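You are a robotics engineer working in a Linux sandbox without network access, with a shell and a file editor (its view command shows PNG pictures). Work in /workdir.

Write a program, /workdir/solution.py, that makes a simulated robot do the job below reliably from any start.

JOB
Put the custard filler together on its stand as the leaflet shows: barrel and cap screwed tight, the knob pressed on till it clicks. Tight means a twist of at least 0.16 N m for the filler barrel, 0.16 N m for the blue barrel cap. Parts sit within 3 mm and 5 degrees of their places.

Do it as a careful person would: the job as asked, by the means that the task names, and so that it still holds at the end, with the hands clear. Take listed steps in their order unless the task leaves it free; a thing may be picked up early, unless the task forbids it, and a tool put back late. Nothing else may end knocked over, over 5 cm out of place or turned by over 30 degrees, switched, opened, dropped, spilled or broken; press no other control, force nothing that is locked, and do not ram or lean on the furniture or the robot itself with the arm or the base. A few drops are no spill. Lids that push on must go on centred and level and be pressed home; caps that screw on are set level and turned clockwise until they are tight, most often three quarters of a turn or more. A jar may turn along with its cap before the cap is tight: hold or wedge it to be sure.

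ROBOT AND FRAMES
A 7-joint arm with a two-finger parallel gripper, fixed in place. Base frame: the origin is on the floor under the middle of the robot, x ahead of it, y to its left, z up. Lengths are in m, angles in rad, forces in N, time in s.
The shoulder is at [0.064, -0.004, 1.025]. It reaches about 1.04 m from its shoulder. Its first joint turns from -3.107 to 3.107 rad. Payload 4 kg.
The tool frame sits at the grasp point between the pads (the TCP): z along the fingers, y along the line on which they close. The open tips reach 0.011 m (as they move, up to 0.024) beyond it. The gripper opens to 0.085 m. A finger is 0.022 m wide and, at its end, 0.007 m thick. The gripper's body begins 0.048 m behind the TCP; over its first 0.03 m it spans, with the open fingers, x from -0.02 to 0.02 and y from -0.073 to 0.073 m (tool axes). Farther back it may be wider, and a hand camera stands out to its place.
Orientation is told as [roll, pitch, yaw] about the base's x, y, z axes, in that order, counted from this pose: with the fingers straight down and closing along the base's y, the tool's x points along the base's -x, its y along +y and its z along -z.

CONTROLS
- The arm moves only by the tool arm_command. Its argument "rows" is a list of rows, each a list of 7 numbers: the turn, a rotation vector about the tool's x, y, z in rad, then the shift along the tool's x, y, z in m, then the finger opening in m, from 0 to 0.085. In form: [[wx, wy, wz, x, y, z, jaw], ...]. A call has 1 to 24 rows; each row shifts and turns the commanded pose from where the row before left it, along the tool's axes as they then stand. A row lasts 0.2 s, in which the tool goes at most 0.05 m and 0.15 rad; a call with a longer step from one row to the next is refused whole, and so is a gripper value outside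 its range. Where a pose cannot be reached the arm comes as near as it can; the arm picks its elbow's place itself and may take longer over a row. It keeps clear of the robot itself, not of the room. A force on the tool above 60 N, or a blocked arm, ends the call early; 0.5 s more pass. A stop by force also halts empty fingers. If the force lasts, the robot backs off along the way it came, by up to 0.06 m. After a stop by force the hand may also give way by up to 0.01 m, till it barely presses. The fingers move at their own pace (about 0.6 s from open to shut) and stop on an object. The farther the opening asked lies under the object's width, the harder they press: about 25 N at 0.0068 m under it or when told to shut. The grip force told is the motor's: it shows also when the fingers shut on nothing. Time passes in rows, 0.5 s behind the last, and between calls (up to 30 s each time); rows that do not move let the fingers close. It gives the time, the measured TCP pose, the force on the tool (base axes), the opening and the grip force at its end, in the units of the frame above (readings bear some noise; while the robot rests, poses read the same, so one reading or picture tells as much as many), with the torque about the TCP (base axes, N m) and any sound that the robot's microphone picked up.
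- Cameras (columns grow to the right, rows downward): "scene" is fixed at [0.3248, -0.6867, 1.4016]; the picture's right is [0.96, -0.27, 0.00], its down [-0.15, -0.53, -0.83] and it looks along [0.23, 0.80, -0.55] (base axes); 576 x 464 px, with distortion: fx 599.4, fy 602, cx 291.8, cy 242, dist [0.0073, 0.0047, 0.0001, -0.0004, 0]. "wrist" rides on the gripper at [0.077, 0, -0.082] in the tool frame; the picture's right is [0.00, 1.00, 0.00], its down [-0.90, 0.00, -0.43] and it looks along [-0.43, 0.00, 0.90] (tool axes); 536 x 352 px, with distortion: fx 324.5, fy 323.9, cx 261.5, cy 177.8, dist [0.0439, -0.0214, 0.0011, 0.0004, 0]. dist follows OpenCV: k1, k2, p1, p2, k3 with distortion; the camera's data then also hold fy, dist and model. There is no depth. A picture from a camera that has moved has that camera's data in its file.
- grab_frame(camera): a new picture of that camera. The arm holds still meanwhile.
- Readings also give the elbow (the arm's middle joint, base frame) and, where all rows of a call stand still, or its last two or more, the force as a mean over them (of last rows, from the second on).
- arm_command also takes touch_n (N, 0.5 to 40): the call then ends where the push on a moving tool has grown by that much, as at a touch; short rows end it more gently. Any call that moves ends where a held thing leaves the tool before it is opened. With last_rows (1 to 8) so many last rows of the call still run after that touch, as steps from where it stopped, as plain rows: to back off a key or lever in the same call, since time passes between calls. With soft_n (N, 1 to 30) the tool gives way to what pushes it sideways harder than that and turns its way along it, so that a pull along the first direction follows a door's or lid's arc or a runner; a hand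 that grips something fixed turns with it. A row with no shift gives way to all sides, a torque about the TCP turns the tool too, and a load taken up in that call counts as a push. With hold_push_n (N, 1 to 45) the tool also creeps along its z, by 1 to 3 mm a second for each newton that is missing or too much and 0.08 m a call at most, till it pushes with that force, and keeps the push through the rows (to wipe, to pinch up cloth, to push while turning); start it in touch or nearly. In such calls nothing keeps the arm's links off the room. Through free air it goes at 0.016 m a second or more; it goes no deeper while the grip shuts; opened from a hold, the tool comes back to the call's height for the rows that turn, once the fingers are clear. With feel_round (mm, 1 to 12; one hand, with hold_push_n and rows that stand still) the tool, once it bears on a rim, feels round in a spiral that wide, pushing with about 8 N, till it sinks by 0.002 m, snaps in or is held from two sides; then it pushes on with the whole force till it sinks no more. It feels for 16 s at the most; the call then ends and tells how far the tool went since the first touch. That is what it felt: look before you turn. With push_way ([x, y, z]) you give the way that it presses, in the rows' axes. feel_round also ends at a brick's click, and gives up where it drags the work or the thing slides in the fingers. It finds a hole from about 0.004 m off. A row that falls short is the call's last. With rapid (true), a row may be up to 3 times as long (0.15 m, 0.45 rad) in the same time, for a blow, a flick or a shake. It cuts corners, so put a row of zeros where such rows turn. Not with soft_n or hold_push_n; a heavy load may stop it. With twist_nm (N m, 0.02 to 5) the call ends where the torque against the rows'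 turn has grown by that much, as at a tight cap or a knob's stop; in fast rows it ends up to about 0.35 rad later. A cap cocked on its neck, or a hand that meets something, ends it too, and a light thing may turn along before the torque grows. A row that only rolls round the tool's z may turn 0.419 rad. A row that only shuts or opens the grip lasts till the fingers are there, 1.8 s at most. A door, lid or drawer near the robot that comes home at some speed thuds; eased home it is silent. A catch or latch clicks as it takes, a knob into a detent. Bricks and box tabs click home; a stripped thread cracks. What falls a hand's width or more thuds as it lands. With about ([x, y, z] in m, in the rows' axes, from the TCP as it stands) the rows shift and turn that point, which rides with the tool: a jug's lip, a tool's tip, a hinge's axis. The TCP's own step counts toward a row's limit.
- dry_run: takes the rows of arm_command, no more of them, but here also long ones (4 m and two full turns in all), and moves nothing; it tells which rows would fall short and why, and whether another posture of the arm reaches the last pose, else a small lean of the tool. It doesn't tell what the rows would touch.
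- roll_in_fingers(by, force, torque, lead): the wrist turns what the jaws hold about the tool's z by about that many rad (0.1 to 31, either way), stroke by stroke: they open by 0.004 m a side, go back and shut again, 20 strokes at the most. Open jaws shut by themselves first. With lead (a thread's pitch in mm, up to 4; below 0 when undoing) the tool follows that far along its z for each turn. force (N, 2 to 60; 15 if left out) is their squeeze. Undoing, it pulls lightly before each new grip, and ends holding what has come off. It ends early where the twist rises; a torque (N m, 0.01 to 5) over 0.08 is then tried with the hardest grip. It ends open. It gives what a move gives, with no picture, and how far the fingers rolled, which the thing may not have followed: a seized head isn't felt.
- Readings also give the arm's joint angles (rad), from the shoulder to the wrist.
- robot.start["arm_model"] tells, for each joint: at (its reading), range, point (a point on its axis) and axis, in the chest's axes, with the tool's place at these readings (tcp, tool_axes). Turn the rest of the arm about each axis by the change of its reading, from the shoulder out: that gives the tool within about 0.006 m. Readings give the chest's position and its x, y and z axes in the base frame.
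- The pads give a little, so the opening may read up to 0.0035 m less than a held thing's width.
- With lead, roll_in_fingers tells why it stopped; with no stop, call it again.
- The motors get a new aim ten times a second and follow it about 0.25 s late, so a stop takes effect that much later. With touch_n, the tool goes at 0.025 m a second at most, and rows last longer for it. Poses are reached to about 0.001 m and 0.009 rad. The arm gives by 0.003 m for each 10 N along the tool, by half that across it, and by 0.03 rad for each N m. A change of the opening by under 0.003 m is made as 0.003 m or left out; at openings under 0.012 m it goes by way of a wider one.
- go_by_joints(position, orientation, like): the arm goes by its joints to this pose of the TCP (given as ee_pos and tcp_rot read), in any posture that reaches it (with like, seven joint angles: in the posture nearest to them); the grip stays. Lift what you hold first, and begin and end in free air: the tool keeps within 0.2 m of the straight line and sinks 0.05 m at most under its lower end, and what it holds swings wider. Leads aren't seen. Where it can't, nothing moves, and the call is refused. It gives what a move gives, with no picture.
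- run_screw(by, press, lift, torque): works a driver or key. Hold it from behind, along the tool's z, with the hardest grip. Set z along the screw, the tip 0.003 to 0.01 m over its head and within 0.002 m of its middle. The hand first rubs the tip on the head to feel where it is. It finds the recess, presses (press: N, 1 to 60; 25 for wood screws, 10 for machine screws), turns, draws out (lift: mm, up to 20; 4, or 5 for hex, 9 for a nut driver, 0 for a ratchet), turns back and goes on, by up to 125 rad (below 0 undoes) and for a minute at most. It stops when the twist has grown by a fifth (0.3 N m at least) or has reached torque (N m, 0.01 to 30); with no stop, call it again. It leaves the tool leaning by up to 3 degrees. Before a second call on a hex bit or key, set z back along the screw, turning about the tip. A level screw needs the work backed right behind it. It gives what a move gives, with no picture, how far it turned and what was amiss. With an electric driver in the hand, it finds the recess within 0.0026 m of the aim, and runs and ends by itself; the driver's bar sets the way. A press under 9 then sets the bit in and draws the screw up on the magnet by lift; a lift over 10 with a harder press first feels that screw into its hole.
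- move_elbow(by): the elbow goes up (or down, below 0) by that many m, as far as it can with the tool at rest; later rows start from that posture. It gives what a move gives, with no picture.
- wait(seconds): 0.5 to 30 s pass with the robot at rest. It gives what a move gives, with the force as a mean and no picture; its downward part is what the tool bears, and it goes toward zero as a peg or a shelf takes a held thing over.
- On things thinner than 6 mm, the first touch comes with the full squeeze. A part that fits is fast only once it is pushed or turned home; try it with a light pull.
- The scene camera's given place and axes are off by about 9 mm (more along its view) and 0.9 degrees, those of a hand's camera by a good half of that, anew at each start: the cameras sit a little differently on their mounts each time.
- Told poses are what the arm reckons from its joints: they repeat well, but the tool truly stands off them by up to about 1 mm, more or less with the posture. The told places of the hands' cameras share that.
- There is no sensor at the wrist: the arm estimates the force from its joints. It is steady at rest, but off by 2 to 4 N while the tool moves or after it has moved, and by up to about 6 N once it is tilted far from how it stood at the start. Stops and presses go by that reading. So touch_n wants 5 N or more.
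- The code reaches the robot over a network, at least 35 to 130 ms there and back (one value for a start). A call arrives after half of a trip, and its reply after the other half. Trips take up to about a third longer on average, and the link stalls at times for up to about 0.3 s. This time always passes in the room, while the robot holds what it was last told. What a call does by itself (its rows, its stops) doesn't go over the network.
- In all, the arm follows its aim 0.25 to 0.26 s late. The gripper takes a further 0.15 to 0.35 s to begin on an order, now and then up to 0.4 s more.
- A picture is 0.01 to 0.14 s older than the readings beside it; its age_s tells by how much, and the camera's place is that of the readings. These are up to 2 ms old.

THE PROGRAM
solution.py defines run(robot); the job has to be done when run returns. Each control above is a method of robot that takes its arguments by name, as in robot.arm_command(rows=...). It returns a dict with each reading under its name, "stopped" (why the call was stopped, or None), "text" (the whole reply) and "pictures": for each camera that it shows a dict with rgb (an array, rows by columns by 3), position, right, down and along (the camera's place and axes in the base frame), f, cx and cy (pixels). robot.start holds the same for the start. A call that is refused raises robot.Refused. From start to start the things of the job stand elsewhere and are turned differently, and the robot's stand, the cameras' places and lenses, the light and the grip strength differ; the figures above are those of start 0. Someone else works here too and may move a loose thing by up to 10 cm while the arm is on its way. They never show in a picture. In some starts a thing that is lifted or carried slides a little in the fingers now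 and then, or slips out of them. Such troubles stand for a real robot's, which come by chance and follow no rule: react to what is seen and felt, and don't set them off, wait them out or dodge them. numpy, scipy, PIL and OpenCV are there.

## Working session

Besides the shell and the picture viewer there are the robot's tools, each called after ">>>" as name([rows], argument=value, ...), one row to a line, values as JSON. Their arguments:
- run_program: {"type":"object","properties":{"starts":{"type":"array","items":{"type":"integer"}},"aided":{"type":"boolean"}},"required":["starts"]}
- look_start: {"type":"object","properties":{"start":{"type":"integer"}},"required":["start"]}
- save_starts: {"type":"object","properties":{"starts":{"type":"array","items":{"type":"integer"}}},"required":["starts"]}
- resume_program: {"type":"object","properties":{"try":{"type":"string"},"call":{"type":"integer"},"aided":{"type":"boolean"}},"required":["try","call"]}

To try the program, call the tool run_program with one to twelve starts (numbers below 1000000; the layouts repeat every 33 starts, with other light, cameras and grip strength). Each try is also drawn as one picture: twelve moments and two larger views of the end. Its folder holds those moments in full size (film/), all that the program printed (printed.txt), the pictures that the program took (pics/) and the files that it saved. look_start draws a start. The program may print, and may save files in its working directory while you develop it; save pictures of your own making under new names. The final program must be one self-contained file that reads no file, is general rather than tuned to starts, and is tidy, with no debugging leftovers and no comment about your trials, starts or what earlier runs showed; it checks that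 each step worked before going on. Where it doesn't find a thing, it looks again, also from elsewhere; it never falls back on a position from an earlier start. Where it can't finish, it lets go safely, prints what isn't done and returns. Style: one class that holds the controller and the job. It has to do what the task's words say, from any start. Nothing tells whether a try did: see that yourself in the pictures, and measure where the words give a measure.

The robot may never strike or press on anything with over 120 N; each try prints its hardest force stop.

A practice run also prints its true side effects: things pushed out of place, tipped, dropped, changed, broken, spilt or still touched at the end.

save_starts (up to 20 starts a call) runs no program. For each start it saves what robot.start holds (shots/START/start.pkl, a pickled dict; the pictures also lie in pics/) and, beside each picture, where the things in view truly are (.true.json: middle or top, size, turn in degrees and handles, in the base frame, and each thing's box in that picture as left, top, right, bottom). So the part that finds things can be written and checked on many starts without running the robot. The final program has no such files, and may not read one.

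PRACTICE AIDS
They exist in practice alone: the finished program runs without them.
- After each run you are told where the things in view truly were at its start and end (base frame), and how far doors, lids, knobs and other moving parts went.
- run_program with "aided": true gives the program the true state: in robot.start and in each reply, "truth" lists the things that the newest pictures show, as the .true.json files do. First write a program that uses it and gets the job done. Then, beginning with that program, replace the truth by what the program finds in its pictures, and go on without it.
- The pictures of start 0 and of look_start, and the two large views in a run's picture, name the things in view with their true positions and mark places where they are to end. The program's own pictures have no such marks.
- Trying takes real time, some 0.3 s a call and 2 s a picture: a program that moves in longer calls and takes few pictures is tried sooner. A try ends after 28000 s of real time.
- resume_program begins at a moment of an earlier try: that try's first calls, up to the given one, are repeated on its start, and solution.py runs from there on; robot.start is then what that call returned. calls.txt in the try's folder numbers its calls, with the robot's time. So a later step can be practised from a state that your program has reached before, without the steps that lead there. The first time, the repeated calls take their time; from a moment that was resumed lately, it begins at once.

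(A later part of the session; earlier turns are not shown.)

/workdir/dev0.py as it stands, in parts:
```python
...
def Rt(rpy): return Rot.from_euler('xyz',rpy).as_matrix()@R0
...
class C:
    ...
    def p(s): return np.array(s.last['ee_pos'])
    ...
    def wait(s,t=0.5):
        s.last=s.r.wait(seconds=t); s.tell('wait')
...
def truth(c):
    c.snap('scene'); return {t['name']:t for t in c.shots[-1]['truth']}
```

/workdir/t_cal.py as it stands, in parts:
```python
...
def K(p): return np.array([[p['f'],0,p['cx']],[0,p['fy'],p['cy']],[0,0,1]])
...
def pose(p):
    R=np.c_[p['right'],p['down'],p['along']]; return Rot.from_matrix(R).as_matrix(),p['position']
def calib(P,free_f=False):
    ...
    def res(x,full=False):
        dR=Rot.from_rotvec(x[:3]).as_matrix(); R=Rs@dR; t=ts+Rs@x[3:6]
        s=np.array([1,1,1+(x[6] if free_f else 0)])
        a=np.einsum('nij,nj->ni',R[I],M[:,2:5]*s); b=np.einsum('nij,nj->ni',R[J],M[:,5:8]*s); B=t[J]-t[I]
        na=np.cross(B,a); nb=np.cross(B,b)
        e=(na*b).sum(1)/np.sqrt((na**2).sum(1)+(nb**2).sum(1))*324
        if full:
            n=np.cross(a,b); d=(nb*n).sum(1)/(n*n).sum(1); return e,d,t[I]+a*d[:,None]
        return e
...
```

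>>> run_program(starts=[2,10], aided=true)

```text
start 2: the program ran to its end; ended at 163 s after 96 calls; force stops 0; side effects: none; picture: runs/006_start2/film.png
truly, at the start (base frame, m): brass nozzle middle [0.534, 0.025, 0.814], turned -114.0 degrees; green strainer middle [0.682, 0.158, 0.813], turned 73.0 degrees; piston rod middle [0.563, -0.171, 0.869], turned 114.0 degrees; red stop collar middle [0.67, -0.279, 0.813], turned 10.0 degrees; filler barrel middle [0.57, 0.292, 0.833], turned -64.0 degrees; blue barrel cap middle [0.587, 0.185, 0.817], turned 124.0 degrees; black push knob middle [0.583, -0.044, 0.823], turned 98.0 degrees
truly, at the end (base frame, m): brass nozzle middle [0.534, 0.025, 0.814], turned -114.0 degrees; green strainer middle [0.682, 0.158, 0.813], turned 73.0 degrees; piston rod middle [0.563, -0.171, 0.869], turned 114.0 degrees; red stop collar middle [0.67, -0.279, 0.813], turned 10.0 degrees; filler barrel middle [0.57, 0.292, 0.833], turned -64.0 degrees; blue barrel cap middle [0.587, 0.185, 0.817], turned 124.0 degrees; black push knob middle [0.583, -0.044, 0.823], turned 98.0 degrees; filler stand middle [0.68, 0.03, 0.847], turned -90.0 degrees; yellow prep board middle [0.68, 0.03, 0.823], turned -90.0 degrees; cracker sandwich middle [0.872, 0.347, 0.836], turned -180.0 degrees; cracker sandwich middle [0.872, 0.348, 0.815], turned 179.0 degrees; empty sachet middle [0.752, 0.41, 0.8], its own corners [[0.727, 0.451, 0.8], [0.73, 0.368, 0.8], [0.776, 0.371, 0.8], [0.774, 0.452, 0.8]], 100% lying open; filler leaflet middle [0.915, 0.03, 0.933], turned -90.0 degrees; sandwich box middle [0.998, 0.446, 0.843], turned -90.0 degrees

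start 10: the program ran to its end; ended at 322 s after 170 calls; force stops 2, the hardest at 69 N; side effects: none; picture: runs/006_start10/film.png
truly, at the start (base frame, m): brass nozzle middle [0.563, 0.114, 0.833], turned 170.0 degrees; green strainer middle [0.52, 0.005, 0.813], turned -96.0 degrees; piston rod middle [0.62, -0.396, 0.813], turned 40.0 degrees; red stop collar middle [0.644, -0.207, 0.824], turned 149.0 degrees; filler barrel middle [0.671, 0.168, 0.833], turned -39.0 degrees; blue barrel cap middle [0.518, 0.189, 0.817], turned 4.0 degrees; black push knob middle [0.578, -0.143, 0.823], turned 165.0 degrees; filler stand middle [0.63, -0.02, 0.847], turned -90.0 degrees; yellow prep board middle [0.63, -0.02, 0.823], turned -90.0 degrees; empty sachet middle [0.702, 0.36, 0.8], its own corners [[0.677, 0.401, 0.8], [0.68, 0.318, 0.8], [0.725, 0.321, 0.8], [0.724, 0.402, 0.8]], 100% lying open
truly, at the end (base frame, m): green strainer middle [0.52, 0.005, 0.813], turned -96.0 degrees; piston rod middle [0.62, -0.396, 0.813], turned 40.0 degrees; red stop collar middle [0.644, -0.207, 0.824], turned 149.0 degrees; filler barrel middle [0.672, 0.156, 0.833], turned -87.0 degrees; black push knob middle [0.625, -0.176, 0.823], turned 177.0 degrees; filler stand middle [0.63, -0.02, 0.847], turned -90.0 degrees; yellow prep board middle [0.63, -0.02, 0.823], turned -90.0 degrees; filler leaflet middle [0.865, -0.02, 0.933], turned -90.0 degrees; cracker middle [0.843, -0.418, 0.811], turned -66.0 degrees; cracker middle [0.915, -0.398, 0.818], turned -40.0 degrees; cracker middle [0.886, -0.437, 0.82], turned -54.0 degrees; cracker middle [0.892, -0.443, 0.809], turned -70.0 degrees; cracker middle [0.967, -0.382, 0.81], turned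 -120.0 degrees
```

```bash
cd /workdir; grep -an -v "None *$" runs/006_start10/log.txt | cut -c1-250 | tail -8; grep -a "^grip" runs/006_start10/log.txt | sed 's/.* o /o /'|tr '\n' ';'; python3 -c "
import cv2,numpy as np,pickle
def crop(s):
    im=s['pic']['rgb'][:,:,::-1]; im=(255*(im/255.)**0.8).astype(np.uint8)
    return cv2.resize(im[78:278,162:362],None,fx=2,fy=2,interpolation=cv2.INTER_CUBIC)
S=pickle.load(open('runs/006_start2/shots.pkl','rb'))['shots'][8:]
T=pickle.load(open('runs/006_start10/shots.pkl','rb'))['shots'][8:]
a=[crop(s) for s in [S[i] for i in (0,1,2,3,4,5,6,12)]+[T[i] for i in (0,1,6,7,8,10,13,4)]]
cv2.imwrite('v/b.png',np.vstack([np.hstack(a[i*4:i*4+4]) for i in range(4)]))
a=[s['pic']['rgb'][:,:,::-1] for s in T[14:]]
cv2.imwrite('v/a.png',np.vstack([np.hstack(a[i*3:i*3+3]) for i in range(3)]))
"
```

```text
2:[-0.051, 0.185, -0.058, 1.321, 0.005, 1.637, -0.007] 8.1
88:move p [ 0.4972 -0.0922  0.8183] err [-132.8  133.5 -181.7] [ 1.0053 -0.0661 -0.0812] F [-5.9, -2.5, 4.5] [0.4, -0.38, -0.1] o 0.0844 0.2 stopped in row 17: the force on the tool passed its limit at 69 N (the readings are from after the stop); the
118:move p [ 0.5908 -0.1492  0.8271] err [ 21.3  -6.2 -14.4] [ 0.4436 -0.2294 -1.0767] F [-1.7, 3.5, 5.0] [0.13, -0.03, -0.05] o 0.0588 4.2 stopped in row 8: the force on the tool passed its limit at 60 N (the readings are from after the stop); the c
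119:grip p [ 0.5933 -0.1454  0.8423] err [ 2.5  3.8 15.2] [-0.0079 -0.0291  0.0119] F [-2.8, 1.6, 4.7] [0.16, -0.62, 0.11] o 0.0212 5.2 stopped in row 1: the held thing left the tool; the commanded pose is now the measured one 
o 0.0732 0.0 None ;o 0.0 34.8 None ;o 0.0732 0.2 None ;o 0.0852 0.1 None ;o 0.0544 0.1 None ;o 0.0 34.6 None ;o 0.0544 0.0 None ;o 0.0852 0.1 None ;o 0.0564 5.2 None ;o 0.0212 5.2 stopped in row 1: the held thing left the tool; the commanded pose is now the measured one ;o 0.0556 0.0 None ;o 0.0852 0.0 None ;
```

View /workdir/v/b.png

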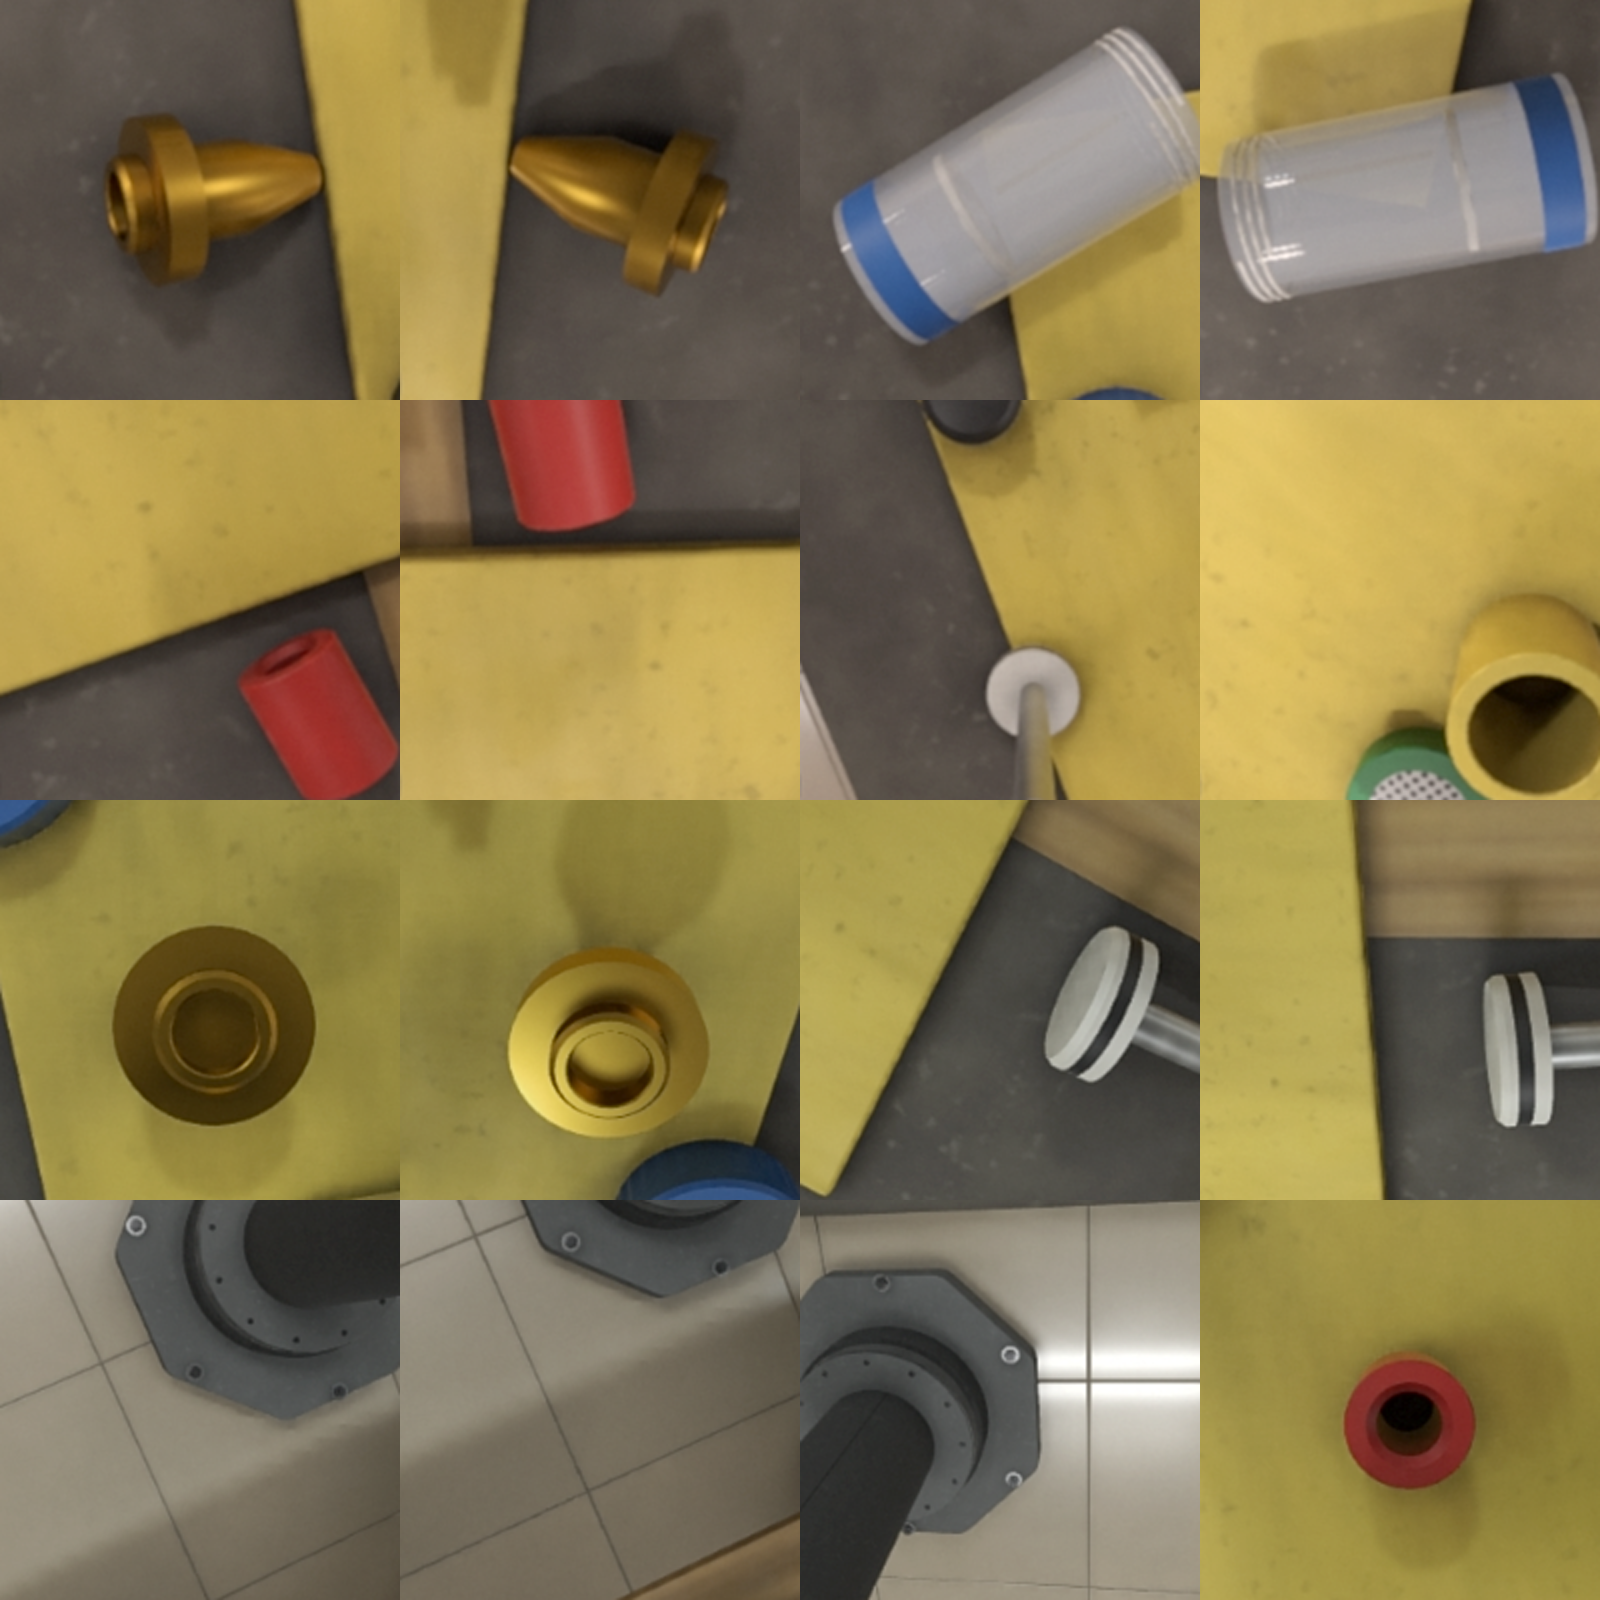

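View /workdir/v/a.png

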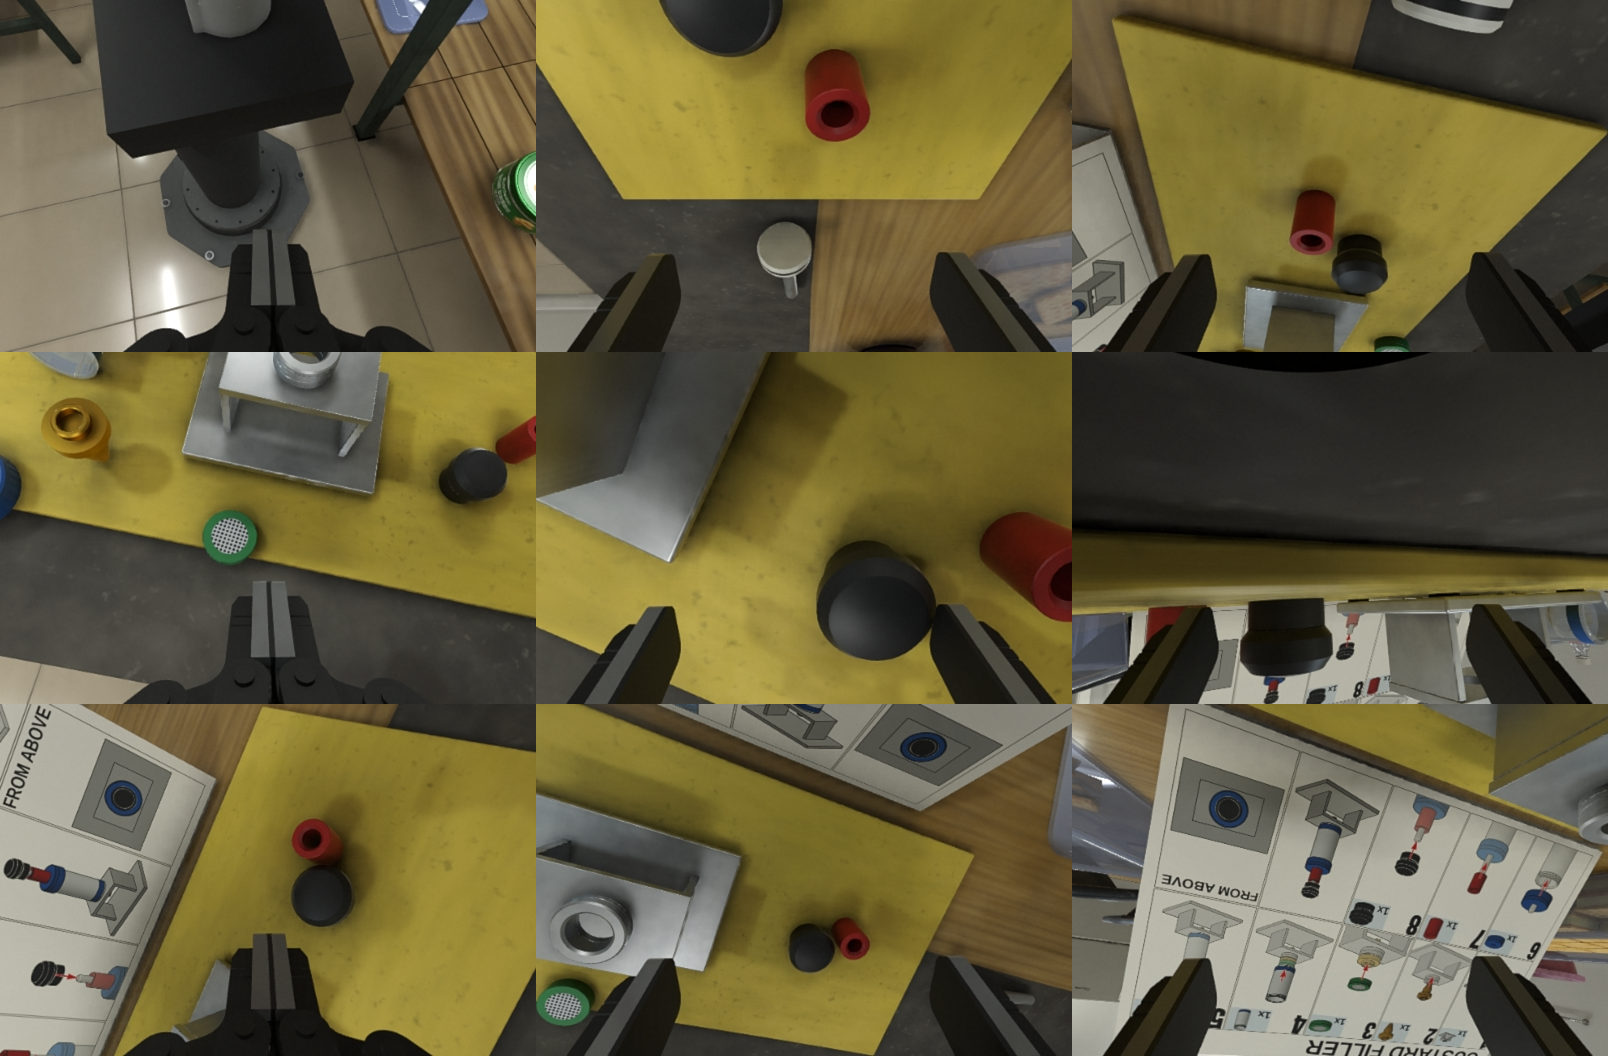

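```bash
cd /workdir; cat > t_h.py <<'EOF'
import numpy as np, cv2, pickle
from t_cal import K,pose
from dev0 import Rt
out=[]
for i in (24,13,20):
    d=pickle.load(open(f'shots/{i}/start.pkl','rb')); p=d['pictures']['scene']; R,t=pose(p); Rh=Rt(d['tcp_rot']); ph=np.array(d['ee_pos'])
    k=3; im=(255*(p['rgb'][:,:,::-1]/255.)**0.55).astype(np.uint8); big=cv2.resize(im,None,fx=k,fy=k,interpolation=cv2.INTER_CUBIC)
    def pr(P): return ((cv2.projectPoints((np.array(P,float)@Rh.T+ph-t)@R,np.zeros(3),np.zeros(3),K(p),p['dist'])[0][:,0]+.5)*k).astype(int)
    for z in np.arange(-0.2,0.021,0.02):
        a=pr([[-0.08,0,z],[0.12,0,z]]); cv2.line(big,tuple(a[0]),tuple(a[1]),(0,0,255) if abs(z)<1e-6 or abs(z+.1)<1e-6 else (0,255,0),1)
    for x in np.arange(-0.08,0.121,0.02):
        a=pr([[x,0,-.2],[x,0,0.02]]); cv2.line(big,tuple(a[0]),tuple(a[1]),(0,0,255) if abs(x)<1e-6 else (0,255,0),1)
    cv2.circle(big,tuple(pr([[0.077,0,-0.0816]])[0]),4,(255,0,255),-1)
    u=pr([[0.02,0,0]])[0]; x0=int(np.clip(u[0]-280,0,big.shape[1]-560)); out.append(big[:560,x0:x0+560])
cv2.imwrite('v/a.png',np.hstack(out))
EOF
python3 t_h.py
```

```text
(no output)
```

View /workdir/v/a.png

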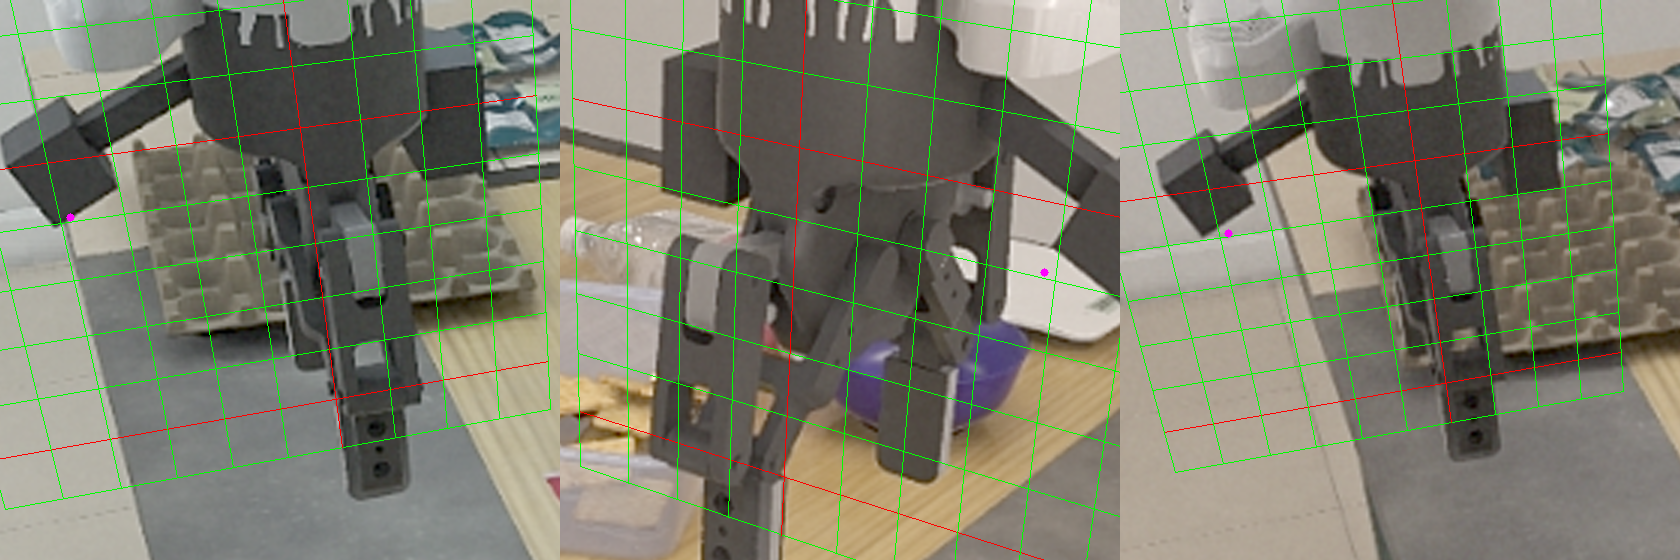

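```bash
cd /workdir; mkdir -p src; cat > src/a_head.py <<'EOF'
"""Puts the custard filler together on its stand.

Every part is a solid of revolution. The hand camera is calibrated at the start; parts are
then found by fitting their outlines to several pictures, stood upright where they lie or
lean, and stacked on the stand's axis in the leaflet's order. Each step is checked by sight
and feel before the next one begins.

A pose of the hand is (position, rotation matrix); a pose of a part is (foot, axis).
"""
import itertools
from functools import lru_cache
from types import SimpleNamespace

import cv2
import numpy as np
from scipy.optimize import least_squares
from scipy.spatial.transform import Rotation

MM = 0.001
UP = np.array([0.0, 0.0, 1.0])
OPEN = 0.085
TABLE_TOP = 0.8
BOARD_TOP = 0.808
BOARD_HALF = np.array([0.12, 0.28])
NECK_TOP = 0.886

# Half sections in mm from the foot up: (radius, height, paint of the face that begins there).
SECTIONS = {
    "nozzle": [(0, 0, "brass"), (4.5, 0, "brass"), (11.5, 22, "brass"), (11.5, 36, "brass"),
               (19.5, 36, "brass"), (19.5, 43, "brass"), (11.8, 43, "brass"),
               (11.8, 48.5, "brass"), (10.3, 50, "brass"), (8.5, 50, "brass"),
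               (8.5, 43, "brass"), (0, 43, "brass")],
    "strainer": [(0, 8, "pale"), (13, 8, "green"), (13, 0, "green"), (19.5, 0, "green"),
                 (19.5, 11, "green"), (13.5, 11, "pale"), (0, 11, "pale")],
    "barrel": [(22, 0, "pale"), (25, 0, "pale"), (25, 2, "blue"), (25, 12, "pale"),
               (25, 98, "pale"), (22, 98, "pale")],
    "piston": [(0, 0, "pale"), (18, 0, "pale"), (20, 2, "pale"), (20, 5, "black"),
               (20, 8.5, "pale"), (20, 12, "pale"), (5.5, 12, "pale"), (5.5, 120, "pale"),
               (4, 122, "pale"), (0, 122, "pale")],
    "cap": [(6.5, 14, "blue"), (26, 14, "blue"), (26, 0, "blue"), (29, 0, "blue"),
            (29, 19, "blue"), (6.5, 19, "blue")],
    "collar": [(6.5, 0, "red"), (13, 0, "red"), (13, 32, "red"), (6.5, 32, "red")],
    "knob": [(0, 14, "black"), (6, 14, "black"), (6, 0, "black"), (16, 0, "black"),
             (16, 14, "black"), (20, 17, "black"), (20, 24, "black"), (15, 31, "black"),
             (0, 31, "black")],
    "neck": [(13, 0, "pale"), (21, 0, "pale"), (21, 12, "pale"), (13, 12, "pale")],
    "holder": [(12.5, 0, "none"), (16.5, 0, "none"), (16.5, 39, "none"), (12.5, 39, "none")],
}
PAINTS = ["none", "brass", "green", "blue", "red", "black", "pale"]

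# Fixed things in the stand's frame (x toward the leaflet, z from the floor): low and high corner.
STAND_BOXES = [((-0.055, -0.075, 0.8), (0.055, 0.075, 0.814)),
               ((-0.035, -0.05, 0.8), (0.035, 0.05, 0.874))]
BACK_CLUTTER = ((0.15, -1.0, 0.8), (1.0, 1.0, 0.89))
LEAFLET_FOOT, LEAFLET_LEAN, LEAFLET_HALF_WIDTH, LEAFLET_TOP = 0.137, 0.46, 0.212, 1.067
HOLDER_PLACE = np.array([0.05, 0.13, BOARD_TOP])


EOF
cat > src/b_geom.py <<'EOF'
# ---------------------------------------------------------------- geometry

def unit(v):
    v = np.asarray(v, float)
    return v / np.maximum(np.linalg.norm(v, axis=-1, keepdims=True), 1e-12)


def turn(vector):
    """Rotation matrix of a rotation vector."""
    return cv2.Rodrigues(np.asarray(vector, float))[0]


def turn_of(matrix):
    """Rotation vector of a rotation matrix."""
    return Rotation.from_matrix(matrix).as_rotvec()


def wrap(angle):
    return (angle + np.pi) % (2 * np.pi) - np.pi


def angle_between(a, b):
    return float(np.arctan2(np.linalg.norm(np.cross(a, b)), np.dot(a, b)))


def swing(a, b):
    """The shortest rotation vector that takes direction a to direction b."""
    axis = np.cross(a, b)
    if np.linalg.norm(axis) < 1e-9:
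        axis = square_to(a)
    return unit(axis) * angle_between(a, b)


def square_to(axis):
    return unit(np.cross(axis, np.eye(3)[np.argmin(np.abs(axis))]))


def hand_down(heading, lean=0.0):
    """Fingers down, the camera's side toward the heading; a lean points them that way too."""
    return turn(UP * heading) @ np.diag([1.0, -1.0, -1.0]) @ turn([0, lean, 0])


def swing_and_heading(pose):
    """Splits a hand's rotation, counting the heading so that the wrist joint need not wrap."""
    position, rotation = pose
    lean = swing(-UP, rotation[:, 2])
    side = turn(-lean) @ rotation[:, 0]
    outward = np.arctan2(position[1], position[0])
    return lean, outward + wrap(np.arctan2(side[1], side[0]) - outward)


def poses_between(start, goal, step, turn_step):
    (lean0, heading0), (lean1, heading1) = swing_and_heading(start), swing_and_heading(goal)
    shift = goal[0] - start[0]
    angle = np.linalg.norm(lean1 - lean0) + abs(heading1 - heading0)
    count = int(np.ceil(max(np.linalg.norm(shift) / step, angle / turn_step, 1)))
    return [(start[0] + u * shift,
             turn(lean0 + u * (lean1 - lean0)) @ hand_down(heading0 + u * (heading1 - heading0)))
            for u in np.arange(1, count + 1) / count]


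def rows_through(start, poses, jaw):
    return [[*map(float, turn_of(r0.T @ r1)), *map(float, r0.T @ (p1 - p0)), float(jaw)]
            for (p0, r0), (p1, r1) in zip([start] + poses, poses)]


def to_base(hand, part_pose):
    return hand[0] + hand[1] @ part_pose[0], hand[1] @ part_pose[1]


def to_hand(hand, part_pose):
    return hand[1].T @ (part_pose[0] - hand[0]), hand[1].T @ part_pose[1]


# ---------------------------------------------------------------- solids

@lru_cache(maxsize=None)
def shape(name):
    """A part's section, with maps over (height, radius) of signed distance and nearest paint."""
    corners = np.array([corner[:2] for corner in SECTIONS[name]]) * MM
    paints = np.array([PAINTS.index(corner[2]) for corner in SECTIONS[name]])
    radius, height = corners.max(0)
    cell, rim = 0.25 * MM, 0.01
    grid = np.stack(np.meshgrid(np.arange(0, radius + rim, cell),
                                np.arange(-rim, height + rim, cell)), -1)
    distances, inside = [], np.zeros(grid.shape[:2], bool)
    for a, b in zip(corners, np.roll(corners, -1, 0)):
        along = np.clip((grid - a) @ (b - a) / np.sum((b - a) ** 2), 0, 1)
        distance = np.linalg.norm(grid - a - along[..., None] * (b - a), axis=-1)
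        distances.append(distance + (a[0] == b[0] == 0))
        if a[1] != b[1]:
            crossing = a[0] + (grid[..., 1] - a[1]) * (b[0] - a[0]) / (b[1] - a[1])
            inside ^= ((a[1] > grid[..., 1]) != (b[1] > grid[..., 1])) & (grid[..., 0] < crossing)
    return SimpleNamespace(corners=corners, radius=radius, height=height, cell=cell, rim=rim,
                           distance=np.min(distances, 0) * np.where(inside, -1, 1),
                           paint=paints[np.argmin(distances, 0)], paints=paints)


def section_lookup(name, radius, height):
    """Signed distance to the part, and the paint there, at places in its own section."""
    s = shape(name)
    r = np.minimum(radius, s.radius + s.rim - 2 * s.cell)
    z = np.clip(height, -s.rim, s.height + s.rim - 2 * s.cell)
    index = ((z + s.rim) / s.cell + 0.5).astype(int), (r / s.cell + 0.5).astype(int)
    return s.distance[index] + np.hypot(radius - r, height - z), s.paint[index]


def part_distance(points, name, pose):
    offset = points - pose[0]
    height = offset @ pose[1]
    radius = np.sqrt(np.maximum(np.sum(offset ** 2, -1) - height ** 2, 0))
    return section_lookup(name, radius, height)[0]


def box_distance(points, box):
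    low, high = np.array(box)
    beyond = np.abs(points - (low + high) / 2) - (high - low) / 2
    return np.linalg.norm(np.maximum(beyond, 0), axis=-1) + np.minimum(beyond.max(-1), 0)


def middle(name, pose):
    return pose[0] + pose[1] * shape(name).height / 2


def part_points(name, pose, spacing=0.006):
    """Points all over a part's surface."""
    corners = shape(name).corners
    section = np.vstack([np.linspace(a, b, int(np.linalg.norm(b - a) / spacing) + 1, False)
                         for a, b in zip(corners, np.roll(corners, -1, 0))])
    x = square_to(pose[1])
    angles = np.linspace(0, 2 * np.pi, 20, False)[:, None]
    spokes = np.cos(angles) * x + np.sin(angles) * np.cross(pose[1], x)
    points = section[:, :1, None] * spokes + section[:, 1:, None] * pose[1]
    return pose[0] + points.reshape(-1, 3)


def tip_reach(opening):
    """How far the finger tips stand beyond the TCP; they swing on parallel links."""
    return np.sqrt(0.05715 ** 2 - (opening / 2 - 0.0049) ** 2) - 0.0325


def finger_boxes(opening):
    """The pad, back and links of both fingers, in the tool's axes."""
    y, tip = opening / 2, tip_reach(opening)
    boxes = [((-0.011, y, tip - 0.0375), (0.011, y + 0.007, tip)),
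             ((-0.011, y + 0.007, tip - 0.022), (0.011, y + 0.013, tip - 0.007)),
             ((-0.0135, y + 0.005, tip - 0.04), (0.0135, y + 0.019, tip - 0.022)),
             ((-0.0135, y + 0.003, tip - 0.052), (0.0135, y + 0.028, tip - 0.04))]
    for u in (0.0, 0.25, 0.5, 0.75):
        z = (tip - 0.04) * (1 - u) - 0.072 * u
        inner = (y + 0.001) * (1 - u) + 0.002 * u
        boxes.append(((-0.0195, inner, z - 0.012), (0.0195, max(y + 0.031, 0.052 * u + 0.02), z)))
    mirrored = [((lo[0], -hi[1], lo[2]), (hi[0], -lo[1], hi[2])) for lo, hi in boxes]
    return boxes + mirrored


@lru_cache(maxsize=None)
def hand_points(opening_mm):
    """Points all over the fingers, palm, camera and wrist, in the tool's axes."""
    body = [((-0.02, -0.03, -0.08), (0.02, 0.03, -0.048)),
            ((-0.02, -0.068, -0.09), (0.02, 0.068, -0.065)),
            ((0.066, -0.018, -0.125), (0.11, 0.018, -0.08)),
            ((0.04, -0.008, -0.13), (0.07, 0.008, -0.105)),
            ((-0.07, -0.022, -0.128), (-0.04, 0.022, -0.068)),
            ((0.04, -0.048, -0.2), (0.088, 0.048, -0.135))]
    clouds = []
    for boxes, spacing in ((finger_boxes(opening_mm * MM), 0.006), (body, 0.011)):
        for low, high in boxes:
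            ticks = [np.linspace(a, b, int((b - a) / spacing) + 2) for a, b in zip(low, high)]
            grid = np.stack(np.meshgrid(*ticks), -1).reshape(-1, 3)
            clouds.append(grid[box_distance(grid, (low, high)) > -1e-6])
    angles = np.linspace(0, 2 * np.pi, 20, False)
    for z in np.arange(-0.078, -0.38, -0.016):
        radius = np.interp(-z, [0.078, 0.094, 0.24, 0.27], [0.036, 0.047, 0.047, 0.062])
        clouds.append(np.c_[radius * np.cos(angles), radius * np.sin(angles), np.full(20, z)])
    points = np.vstack(clouds)
    return points[np.unique(np.round(points / 0.005), axis=0, return_index=True)[1]]


# ---------------------------------------------------------------- the arm's kinematics

def arm_chain(model, joints):
    """The tool's pose and its Jacobian at these joint angles."""
    rotation, shift = np.eye(3), model.origin
    points, axes = [], []
    for point, axis, angle in zip(model.points, model.axes, joints - model.at):
        points.append(shift + rotation @ point)
        axes.append(rotation @ axis)
        rotation = rotation @ turn(axis * angle)
        shift = points[-1] - rotation @ point
    tcp = shift + rotation @ model.tcp
    jacobian = np.hstack([np.cross(axes, tcp - np.array(points)), axes]).T
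    return (tcp, rotation @ model.tool), jacobian


def arm_posture(model, pose):
    """Elbow-up joint angles that reach the pose well inside their ranges, or None."""
    outward = np.arctan2(pose[0][1], pose[0][0])
    joints = np.array([outward, 0.6, 0, 1.4, 0, 1.1, swing_and_heading(pose)[1] - outward])
    low, high = model.range[:, 0] + 0.12, model.range[:, 1] - 0.12
    low[3] = 0.35
    for _ in range(30):
        (tcp, tool), jacobian = arm_chain(model, joints)
        error = np.r_[pose[0] - tcp, cv2.Rodrigues(pose[1] @ tool.T)[0].ravel()]
        if np.abs(error).max() < 0.001:
            return joints
        jacobian[:, 2] *= 0.3
        step = jacobian.T @ np.linalg.solve(jacobian @ jacobian.T + 1e-4 * np.eye(6), error)
        step[2] *= 0.3
        joints = np.clip(joints + step / max(1, np.abs(step).max() / 0.4), low, high)
    return None


EOF
cat > src/c_vision.py <<'EOF'
# ---------------------------------------------------------------- pictures

def project(view, points):
    """Pixels and depths of points of the base frame."""
    local = (points - view.position) @ view.axes
    depth = np.maximum(local[..., 2:], 1e-3)
    return local[..., :2] / depth * view.focal + view.centre, local[..., 2]


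def sample(image, pixels):
    """The image, interpolated at a two-dimensional array of pixels."""
    return cv2.remap(image, pixels.astype(np.float32), None, cv2.INTER_LINEAR,
                     borderMode=cv2.BORDER_REPLICATE)


def on_picture(view, pixels, margin=4):
    size = np.array(view.rgb.shape[1::-1])
    return np.all((pixels > margin) & (pixels < size - 1 - margin), -1)


def find_edges(image, pixels, normals, reach):
    """Along each normal: the offset to the likeliest edge within reach, and its strength."""
    steps = np.arange(-reach - 1.5, reach + 1.75, 0.5)
    line = sample(image, pixels[:, None] + steps[:, None] * normals[:, None])
    slope = np.linalg.norm(line[:, 2:] - line[:, :-2], axis=-1)
    left, here, right = slope[:, :-2], slope[:, 1:-1], slope[:, 2:]
    steps = steps[2:-2]
    merit = (here >= left) * (here > right) * here / (here + 12) * np.exp(-(steps / reach) ** 2)
    best = np.arange(len(pixels)), merit.argmax(1)
    bend = np.minimum(left[best] - 2 * here[best] + right[best], -1e-6)
    offset = steps[best[1]] + 0.25 * np.clip((left[best] - right[best]) / bend, -1, 1)
    return offset, here[best] * (merit[best] > 0)


def edge_equations(view, points, tangents, pivot, reach):
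    """How a small shift and turn of the points about the pivot moves their picture across
    itself, how far it should move to meet the edges, and how clear these are (0 to 1)."""
    pixels, depth = project(view, points)
    along = unit(project(view, points + 1e-4 * tangents)[0] - pixels)
    normals = np.c_[-along[:, 1], along[:, 0]]
    offset, strength = find_edges(view.smooth, pixels, normals, reach)
    across = np.c_[normals * view.focal, -np.sum(normals * (pixels - view.centre), 1)]
    across = across / depth[:, None] @ view.axes.T
    return (np.c_[across, np.cross(points - pivot, across)], offset,
            strength ** 2 / (strength ** 2 + 5.0 ** 2))


def robust_step(matrix, offsets, weights, scale, stiffness):
    """Least squares that disregards outliers; the stiffness holds back what is poorly seen."""
    step = np.zeros(matrix.shape[1])
    for widen in (3, 2, 1, 1, 1):
        trust = weights / (1 + ((offsets - matrix @ step) / (scale * widen)) ** 2) ** 2
        step = np.linalg.solve(matrix.T @ (matrix * trust[:, None]) + np.diag(stiffness),
                               matrix.T @ (offsets * trust))
    return step


def line_points(lines, spacing):
    """Points and tangents along straight lines, their ends left out."""
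    points, tangents = [], []
    for a, b in np.array(lines, float):
        count = int(np.linalg.norm(b - a) / spacing) + 1
        points.append(a + (np.arange(count)[:, None] + 0.5) / count * (b - a))
        tangents.append(np.tile(unit(b - a), (count, 1)))
    return np.vstack(points), np.vstack(tangents)


def finger_mask(view):
    """True where the fingers hide the scene."""
    mask = np.zeros(view.rgb.shape[:2], np.uint8)
    for box in finger_boxes(view.opening):
        corners = np.array(list(itertools.product(*zip(*box))))
        pixels = project(view, view.hand[0] + corners @ view.hand[1].T)[0]
        cv2.fillConvexPoly(mask, cv2.convexHull(np.clip(pixels, -3000, 3000).astype(np.int32)), 1)
    return cv2.dilate(mask, np.ones((7, 7), np.uint8)) > 0


def matched_rays(views):
    """Rays to the same feature in two pictures: both pictures' numbers, both rays."""
    features = []
    for view in views:
        grey = cv2.createCLAHE(2.0, (6, 4)).apply(cv2.cvtColor(view.rgb, cv2.COLOR_RGB2GRAY))
        mask = np.full(grey.shape, 255, np.uint8)
        mask[210:, :160] = mask[210:, 360:] = 0
        sift = cv2.SIFT_create(1500, contrastThreshold=0.015, enable_precise_upscale=True)
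        keys, looks = sift.detectAndCompute(grey, mask)
        flat = (np.array([key.pt for key in keys]) - view.centre) / view.focal
        features.append((unit(np.c_[flat, np.ones(len(flat))]), looks))
    matches = np.array([
        (i, j, *features[i][0][best.queryIdx], *features[j][0][best.trainIdx])
        for i, j in itertools.combinations(range(len(views)), 2)
        for best, second in cv2.BFMatcher().knnMatch(features[i][1], features[j][1], k=2)
        if best.distance < 0.75 * second.distance])
    return matches[:, 0].astype(int), matches[:, 1].astype(int), matches[:, 2:5], matches[:, 5:]


def calibrate(views):
    """How the camera truly sits on its mount: a turn and a shift in its own axes.

    Rays to features seen from several poses have to meet, and the open fingers, which stand
    out in the mean of the pictures, have to show where they are.
    """
    first, second, rays_a, rays_b = matched_rays(views)
    axes = np.array([view.told_axes for view in views])
    places = np.array([view.told_position for view in views])

    def ray_misses(mount):
        turned, shifted = axes @ turn(mount[:3]), places + axes @ mount[3:]
        a = np.einsum("nij,nj->ni", turned[first], rays_a)
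        b = np.einsum("nij,nj->ni", turned[second], rays_b)
        base = shifted[second] - shifted[first]
        plane_a, plane_b, square = np.cross(base, a), np.cross(base, b), np.cross(a, b)
        miss = np.sum(plane_a * b, 1) / np.sqrt(np.sum(plane_a ** 2 + plane_b ** 2, 1))
        return miss * views[0].focal[0], np.sum(plane_b * square, 1) / np.sum(square ** 2, 1)

    mount = np.zeros(6)
    miss, distance = ray_misses(mount)
    near = (np.abs(miss) < 25) & (distance > 0.1) & (distance < 0.75)
    for scale in (4, 1, 0.4):
        mount = least_squares(lambda m: ray_misses(m)[0][near], mount, loss="cauchy",
                              f_scale=scale, x_scale=0.01).x
    if np.sum(np.abs(ray_misses(mount)[0][near]) < 1) < 80:
        return None

    seat_axes = Rotation.from_matrix([v.hand[1].T @ v.told_axes for v in views]).mean().as_matrix()
    seat = np.mean([v.hand[1].T @ (v.told_position - v.hand[0]) for v in views], 0)
    mean = np.mean([view.smooth for view in views], 0)
    half = np.mean([view.opening for view in views]) / 2 + FINGER[0]
    points, tangents = line_points(
        [np.array(line) * [1, side, 1] for side in (-1, 1) for line in (
            [(-FINGER[1], half, 0.005), (-FINGER[1], half, -0.02)],
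            [(-0.007, half, FINGER[2]), (0.007, half, FINGER[2])],
            [(FINGER[3], half + 0.0012, FINGER[4]), (FINGER[3], half + 0.0032, FINGER[4])])], 0.0005)

    def camera(m):
        return SimpleNamespace(position=seat + seat_axes @ m[3:], axes=seat_axes @ turn(m[:3]),
                               focal=views[0].focal, centre=views[0].centre)

    for reach in (10, 4, 2):
        pixels = project(camera(mount), points)[0]
        along = unit(project(camera(mount), points + 1e-4 * tangents)[0] - pixels)
        normals = np.c_[-along[:, 1], along[:, 0]]
        offset, strength = find_edges(mean, pixels, normals, reach)
        seen = on_picture(views[0], pixels) & (strength > 8)

        def misses(m):
            moved = np.sum((project(camera(m), points)[0] - pixels) * normals, 1)
            return np.r_[0.3 * ray_misses(m)[0][near], (moved - offset)[seen] * 2 / reach]

        mount = least_squares(misses, mount, loss="cauchy", f_scale=0.3, x_scale=0.01).x
    return mount


FINGER = [0.0, 0.011, 0.0105, 0.011, 0.0092]
EOF
cat > src/e_ctl.py <<'EOF'
class Filler:
    """The arm's controller and the job."""

    def __init__(self, robot):
        self.robot = robot
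        self.reading = robot.start
        arm = robot.start["arm_model"]
        self.arm = SimpleNamespace(
            origin=np.array(robot.start["chest position"]), at=np.array(arm["at"]),
            points=np.array(arm["point"]), axes=unit(arm["axis"]), range=np.array(arm["range"]),
            tcp=np.array(arm["tcp"]), tool=np.array(arm["tool_axes"]).T)
        self.aim = self.hand
        self.jaw = OPEN
        self.mount = np.zeros(6)
        self.stand = None
        self.board = None
        self.parts = {}
        self.held = None
        self.grip = None

    # ------------------------------------------------------------ moving

    @property
    def hand(self):
        """The measured pose of the hand."""
        rotation = Rotation.from_euler("xyz", self.reading["tcp_rot"]).as_matrix()
        return np.array(self.reading["ee_pos"]), rotation @ np.diag([-1.0, 1.0, -1.0])

    def move(self, goal, step=0.04, **guard):
        """Goes straight to the pose; tells whether it got there."""
        poses = poses_between(self.aim, goal, step, 0.13)
        for first in range(0, len(poses), 24):
            part = poses[first:first + 24]
            self.reading = self.robot.arm_command(rows=rows_through(self.aim, part, self.jaw), **guard)
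            self.aim = part[-1]
            position, rotation = self.hand
            if (self.reading["stopped"] or np.linalg.norm(position - self.aim[0]) > 0.012
                    or np.linalg.norm(turn_of(rotation.T @ self.aim[1])) > 0.05):
                self.aim = self.hand
                return False
        return True

    def swing_to(self, goal):
        """Goes by the joints, into the elbow-up posture; tells whether it got there."""
        posture = arm_posture(self.arm, goal)
        if posture is None:
            return False
        angles = Rotation.from_matrix(goal[1] @ np.diag([-1.0, 1.0, -1.0])).as_euler("xyz")
        try:
            self.reading = self.robot.go_by_joints(position=goal[0].tolist(), like=posture.tolist(),
                                                   orientation=angles.tolist())
        except self.robot.Refused:
            return False
        arrived = not self.reading["stopped"] and np.linalg.norm(self.hand[0] - goal[0]) < 0.005
        self.aim = goal if arrived else self.hand
        return arrived

    def set_jaw(self, opening):
        self.jaw = float(np.clip(opening, 0, OPEN))
        self.reading = self.robot.arm_command(rows=[[0.0] * 6 + [self.jaw]])
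        if self.reading["stopped"]:
            self.aim = self.hand

    def rest(self, seconds=0.5):
        self.reading = self.robot.wait(seconds=seconds)

    # ------------------------------------------------------------ seeing

    def look(self):
        """An undistorted picture of the hand camera, taken at rest."""
        self.rest()
        picture = self.robot.grab_frame(camera="wrist")["pictures"]["wrist"]
        return self.make_view(picture, self.hand, self.reading["opening"])

    def make_view(self, picture, hand, opening):
        focal = np.array([picture["f"], picture.get("fy", picture["f"])])
        centre = np.array([picture["cx"], picture["cy"]])
        matrix = np.vstack([np.c_[np.diag(focal), centre], [0, 0, 1]])
        maps = cv2.initUndistortRectifyMap(matrix, np.array(picture.get("dist", np.zeros(5))), None,
                                           matrix, picture["rgb"].shape[1::-1], cv2.CV_32FC1)
        rgb = cv2.remap(picture["rgb"], *maps, cv2.INTER_CUBIC, borderMode=cv2.BORDER_REPLICATE)
        axes = turn(turn_of(np.c_[picture["right"], picture["down"], picture["along"]]))
        view = SimpleNamespace(rgb=rgb, focal=focal, centre=centre, hand=hand, opening=opening,
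                               told_axes=axes, told_position=np.array(picture["position"]),
                               smooth=cv2.GaussianBlur(16 * np.sqrt(rgb.astype(np.float32)), (0, 0), 0.7))
        self.seat_camera(view)
        return view

    def seat_camera(self, view):
        view.axes = view.told_axes @ turn(self.mount[:3])
        view.position = view.told_position + view.told_axes @ self.mount[3:]

    @staticmethod
    def pose_to_see(target, distance, heading, lean):
        """The hand's pose that has the target in the middle of the picture."""
        rotation = hand_down(heading, lean)
        sight = np.array([0.077, 0, -0.082]) + distance * np.array([-0.43, 0, 0.903])
        return target - rotation @ sight, rotation
EOF
cat > build.sh <<'EOF'
#!/bin/sh
cd /workdir; cat src/[a-z]_*.py > filler.py
EOF
chmod +x build.sh; ./build.sh
cat > dev.py <<'EOF'
import sys, pickle, time, numpy as np
np.set_printoptions(precision=4,suppress=True,linewidth=200)
class Spy:
    """logs every call and keeps the pictures"""
    def __init__(s,robot):
        s._r=robot; s.start=robot.start; s.Refused=robot.Refused; s.shots=[]; s.last=robot.start; s.n=0; s.tag=''; s.truth={t['name']:t for t in robot.start.get('truth',[])}
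        s.f=open('calls.log','w')
    def __getattr__(s,name):
        fn=getattr(s._r,name)
        def call(**kw):
            r=fn(**kw); s.n+=1
            for t in r.get('truth',[]): s.truth[t['name']]=t
            if name=='grab_frame':
                s.shots.append(dict(pic=r['pictures'][kw['camera']],reading={k:s.last[k] for k in('ee_pos','tcp_rot','opening','time_s')},truth=r.get('truth'),tag=s.tag,cam=kw['camera'],n=s.n))
                s.f.write(f'{s.n} shot {len(s.shots)-1} {s.tag}\n')
            elif name=='dry_run': s.f.write(f'{s.n} dry {r["text"][:200]}\n')
            else:
                s.last=r
                std=('time_s','ee_pos','tcp_rot','force','mean force','torque','opening','grip_force','joint angles','elbow','joints allow','chest')
                extra=[l for l in r['text'].split('\n') if not l.startswith(std)]
                k={a:(len(b) if a=='rows' else b) for a,b in kw.items() if a not in('like','orientation','position')}
                s.f.write(f"{s.n} {name[:4]} {k} t={r['time_s']} p={r['ee_pos']} r={r['tcp_rot']} F={r['force']} T={r['torque']} o={r['opening']} g={r['grip_force']} {' | '.join(extra)}\n")
            s.f.flush(); return r
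        return call
    def save(s,**kw): pickle.dump(dict(start=s.start,shots=s.shots,**kw),open('shots.pkl','wb'))
EOF
cat > solution.py <<'EOF'
import sys; sys.path.insert(0,'/workdir')
from dev import *
from filler import *
def run(robot):
    sys.stdout=open('log.txt','w',buffering=1)
    r=Spy(robot); c=Filler(r)
    def hop(g,z=1.0):
        a=c.aim; z=max(z,g[0][2])
        if a[0][2]<z: c.move((np.r_[a[0][:2],z],a[1]))
        ok=c.move((np.r_[g[0][:2],z],g[1])) 
        if ok and g[0][2]<z: ok=c.move(g)
        if not ok: print('short',r.n,g[0])
        return ok
    r.tag='survey'
    print(c.swing_to((np.array([0.45,0,1.18]),hand_down(0))))
    hop(c.pose_to_see(np.array([0.62,0,0.81]),0.5,0,0.44)); c.look()
    S=np.array(r.truth['filler stand']['centre'])
    for dy,psi,tilt in [(0,2.4,.2),(.22,1.3,.35),(.25,0,.3),(0,0,.55),(-.28,0,.3),(-.25,-1.3,.35),(0,-2.4,.2)]:
        if hop(c.pose_to_see(np.array([S[0]-0.02,S[1]+dy,0.81]),0.38,psi,tilt)): c.look()
    r.tag='neck'
    for psi in (-2.2,-0.9,0.9,2.2):
        if hop(c.pose_to_see(np.array([S[0],S[1],0.886]),0.17,psi,0.0),0.9): c.look()
    for n in ['brass nozzle','filler barrel','blue barrel cap','green strainer','red stop collar','black push knob','piston rod']:
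        if n not in r.truth: continue
        r.tag=n; t=np.array(r.truth[n]['centre']); d=0.25 if n=='piston rod' else 0.23
        for psi in (1.4,-1.4):
            if hop(c.pose_to_see(t,d,psi,0.0),0.9): c.look()
    r.save(truth=r.truth)
EOF
python3 -c "
from filler import *
import pickle,time
d=pickle.load(open('shots/0/start.pkl','rb'))
c=Filler(SimpleNamespace(start=d))
t=time.time()
for p,h,l in [((.6,0,.83),0,0),((.6,0,.83),0,-.78),((.6,0,.83),0,.78),((.6,0,.83),1.5,.78),((.6,0,.87),1.5,1.5),((.81,.25,.83),1.5,0),((.76,-.44,.83),0,0)]:
    print(arm_posture(c.arm,(np.array(p),hand_down(h,l))))
print(time.time()-t,len(hand_points(85)),shape('piston').distance.shape)
"
```

```text
[-2.54391314e-03  7.59708875e-01  2.66854082e-04  1.46157852e+00
 -2.58505610e-04  9.20290939e-01  2.88475528e-03]
None
[-7.37955261e-03  6.58109921e-01 -3.91657611e-03  2.27661637e+00
  1.91462602e-03 -5.73107506e-01  3.16439237e-03]
[-0.43027161  0.95350281 -0.06512265  1.39084668 -0.73962889  1.20141986
  2.3070402 ]
[-0.58443383  1.30606681 -0.0964759   1.16129116 -1.0843086   1.74552686
  2.50416749]
None
None
0.02768254280090332 2734 (568, 120)
```

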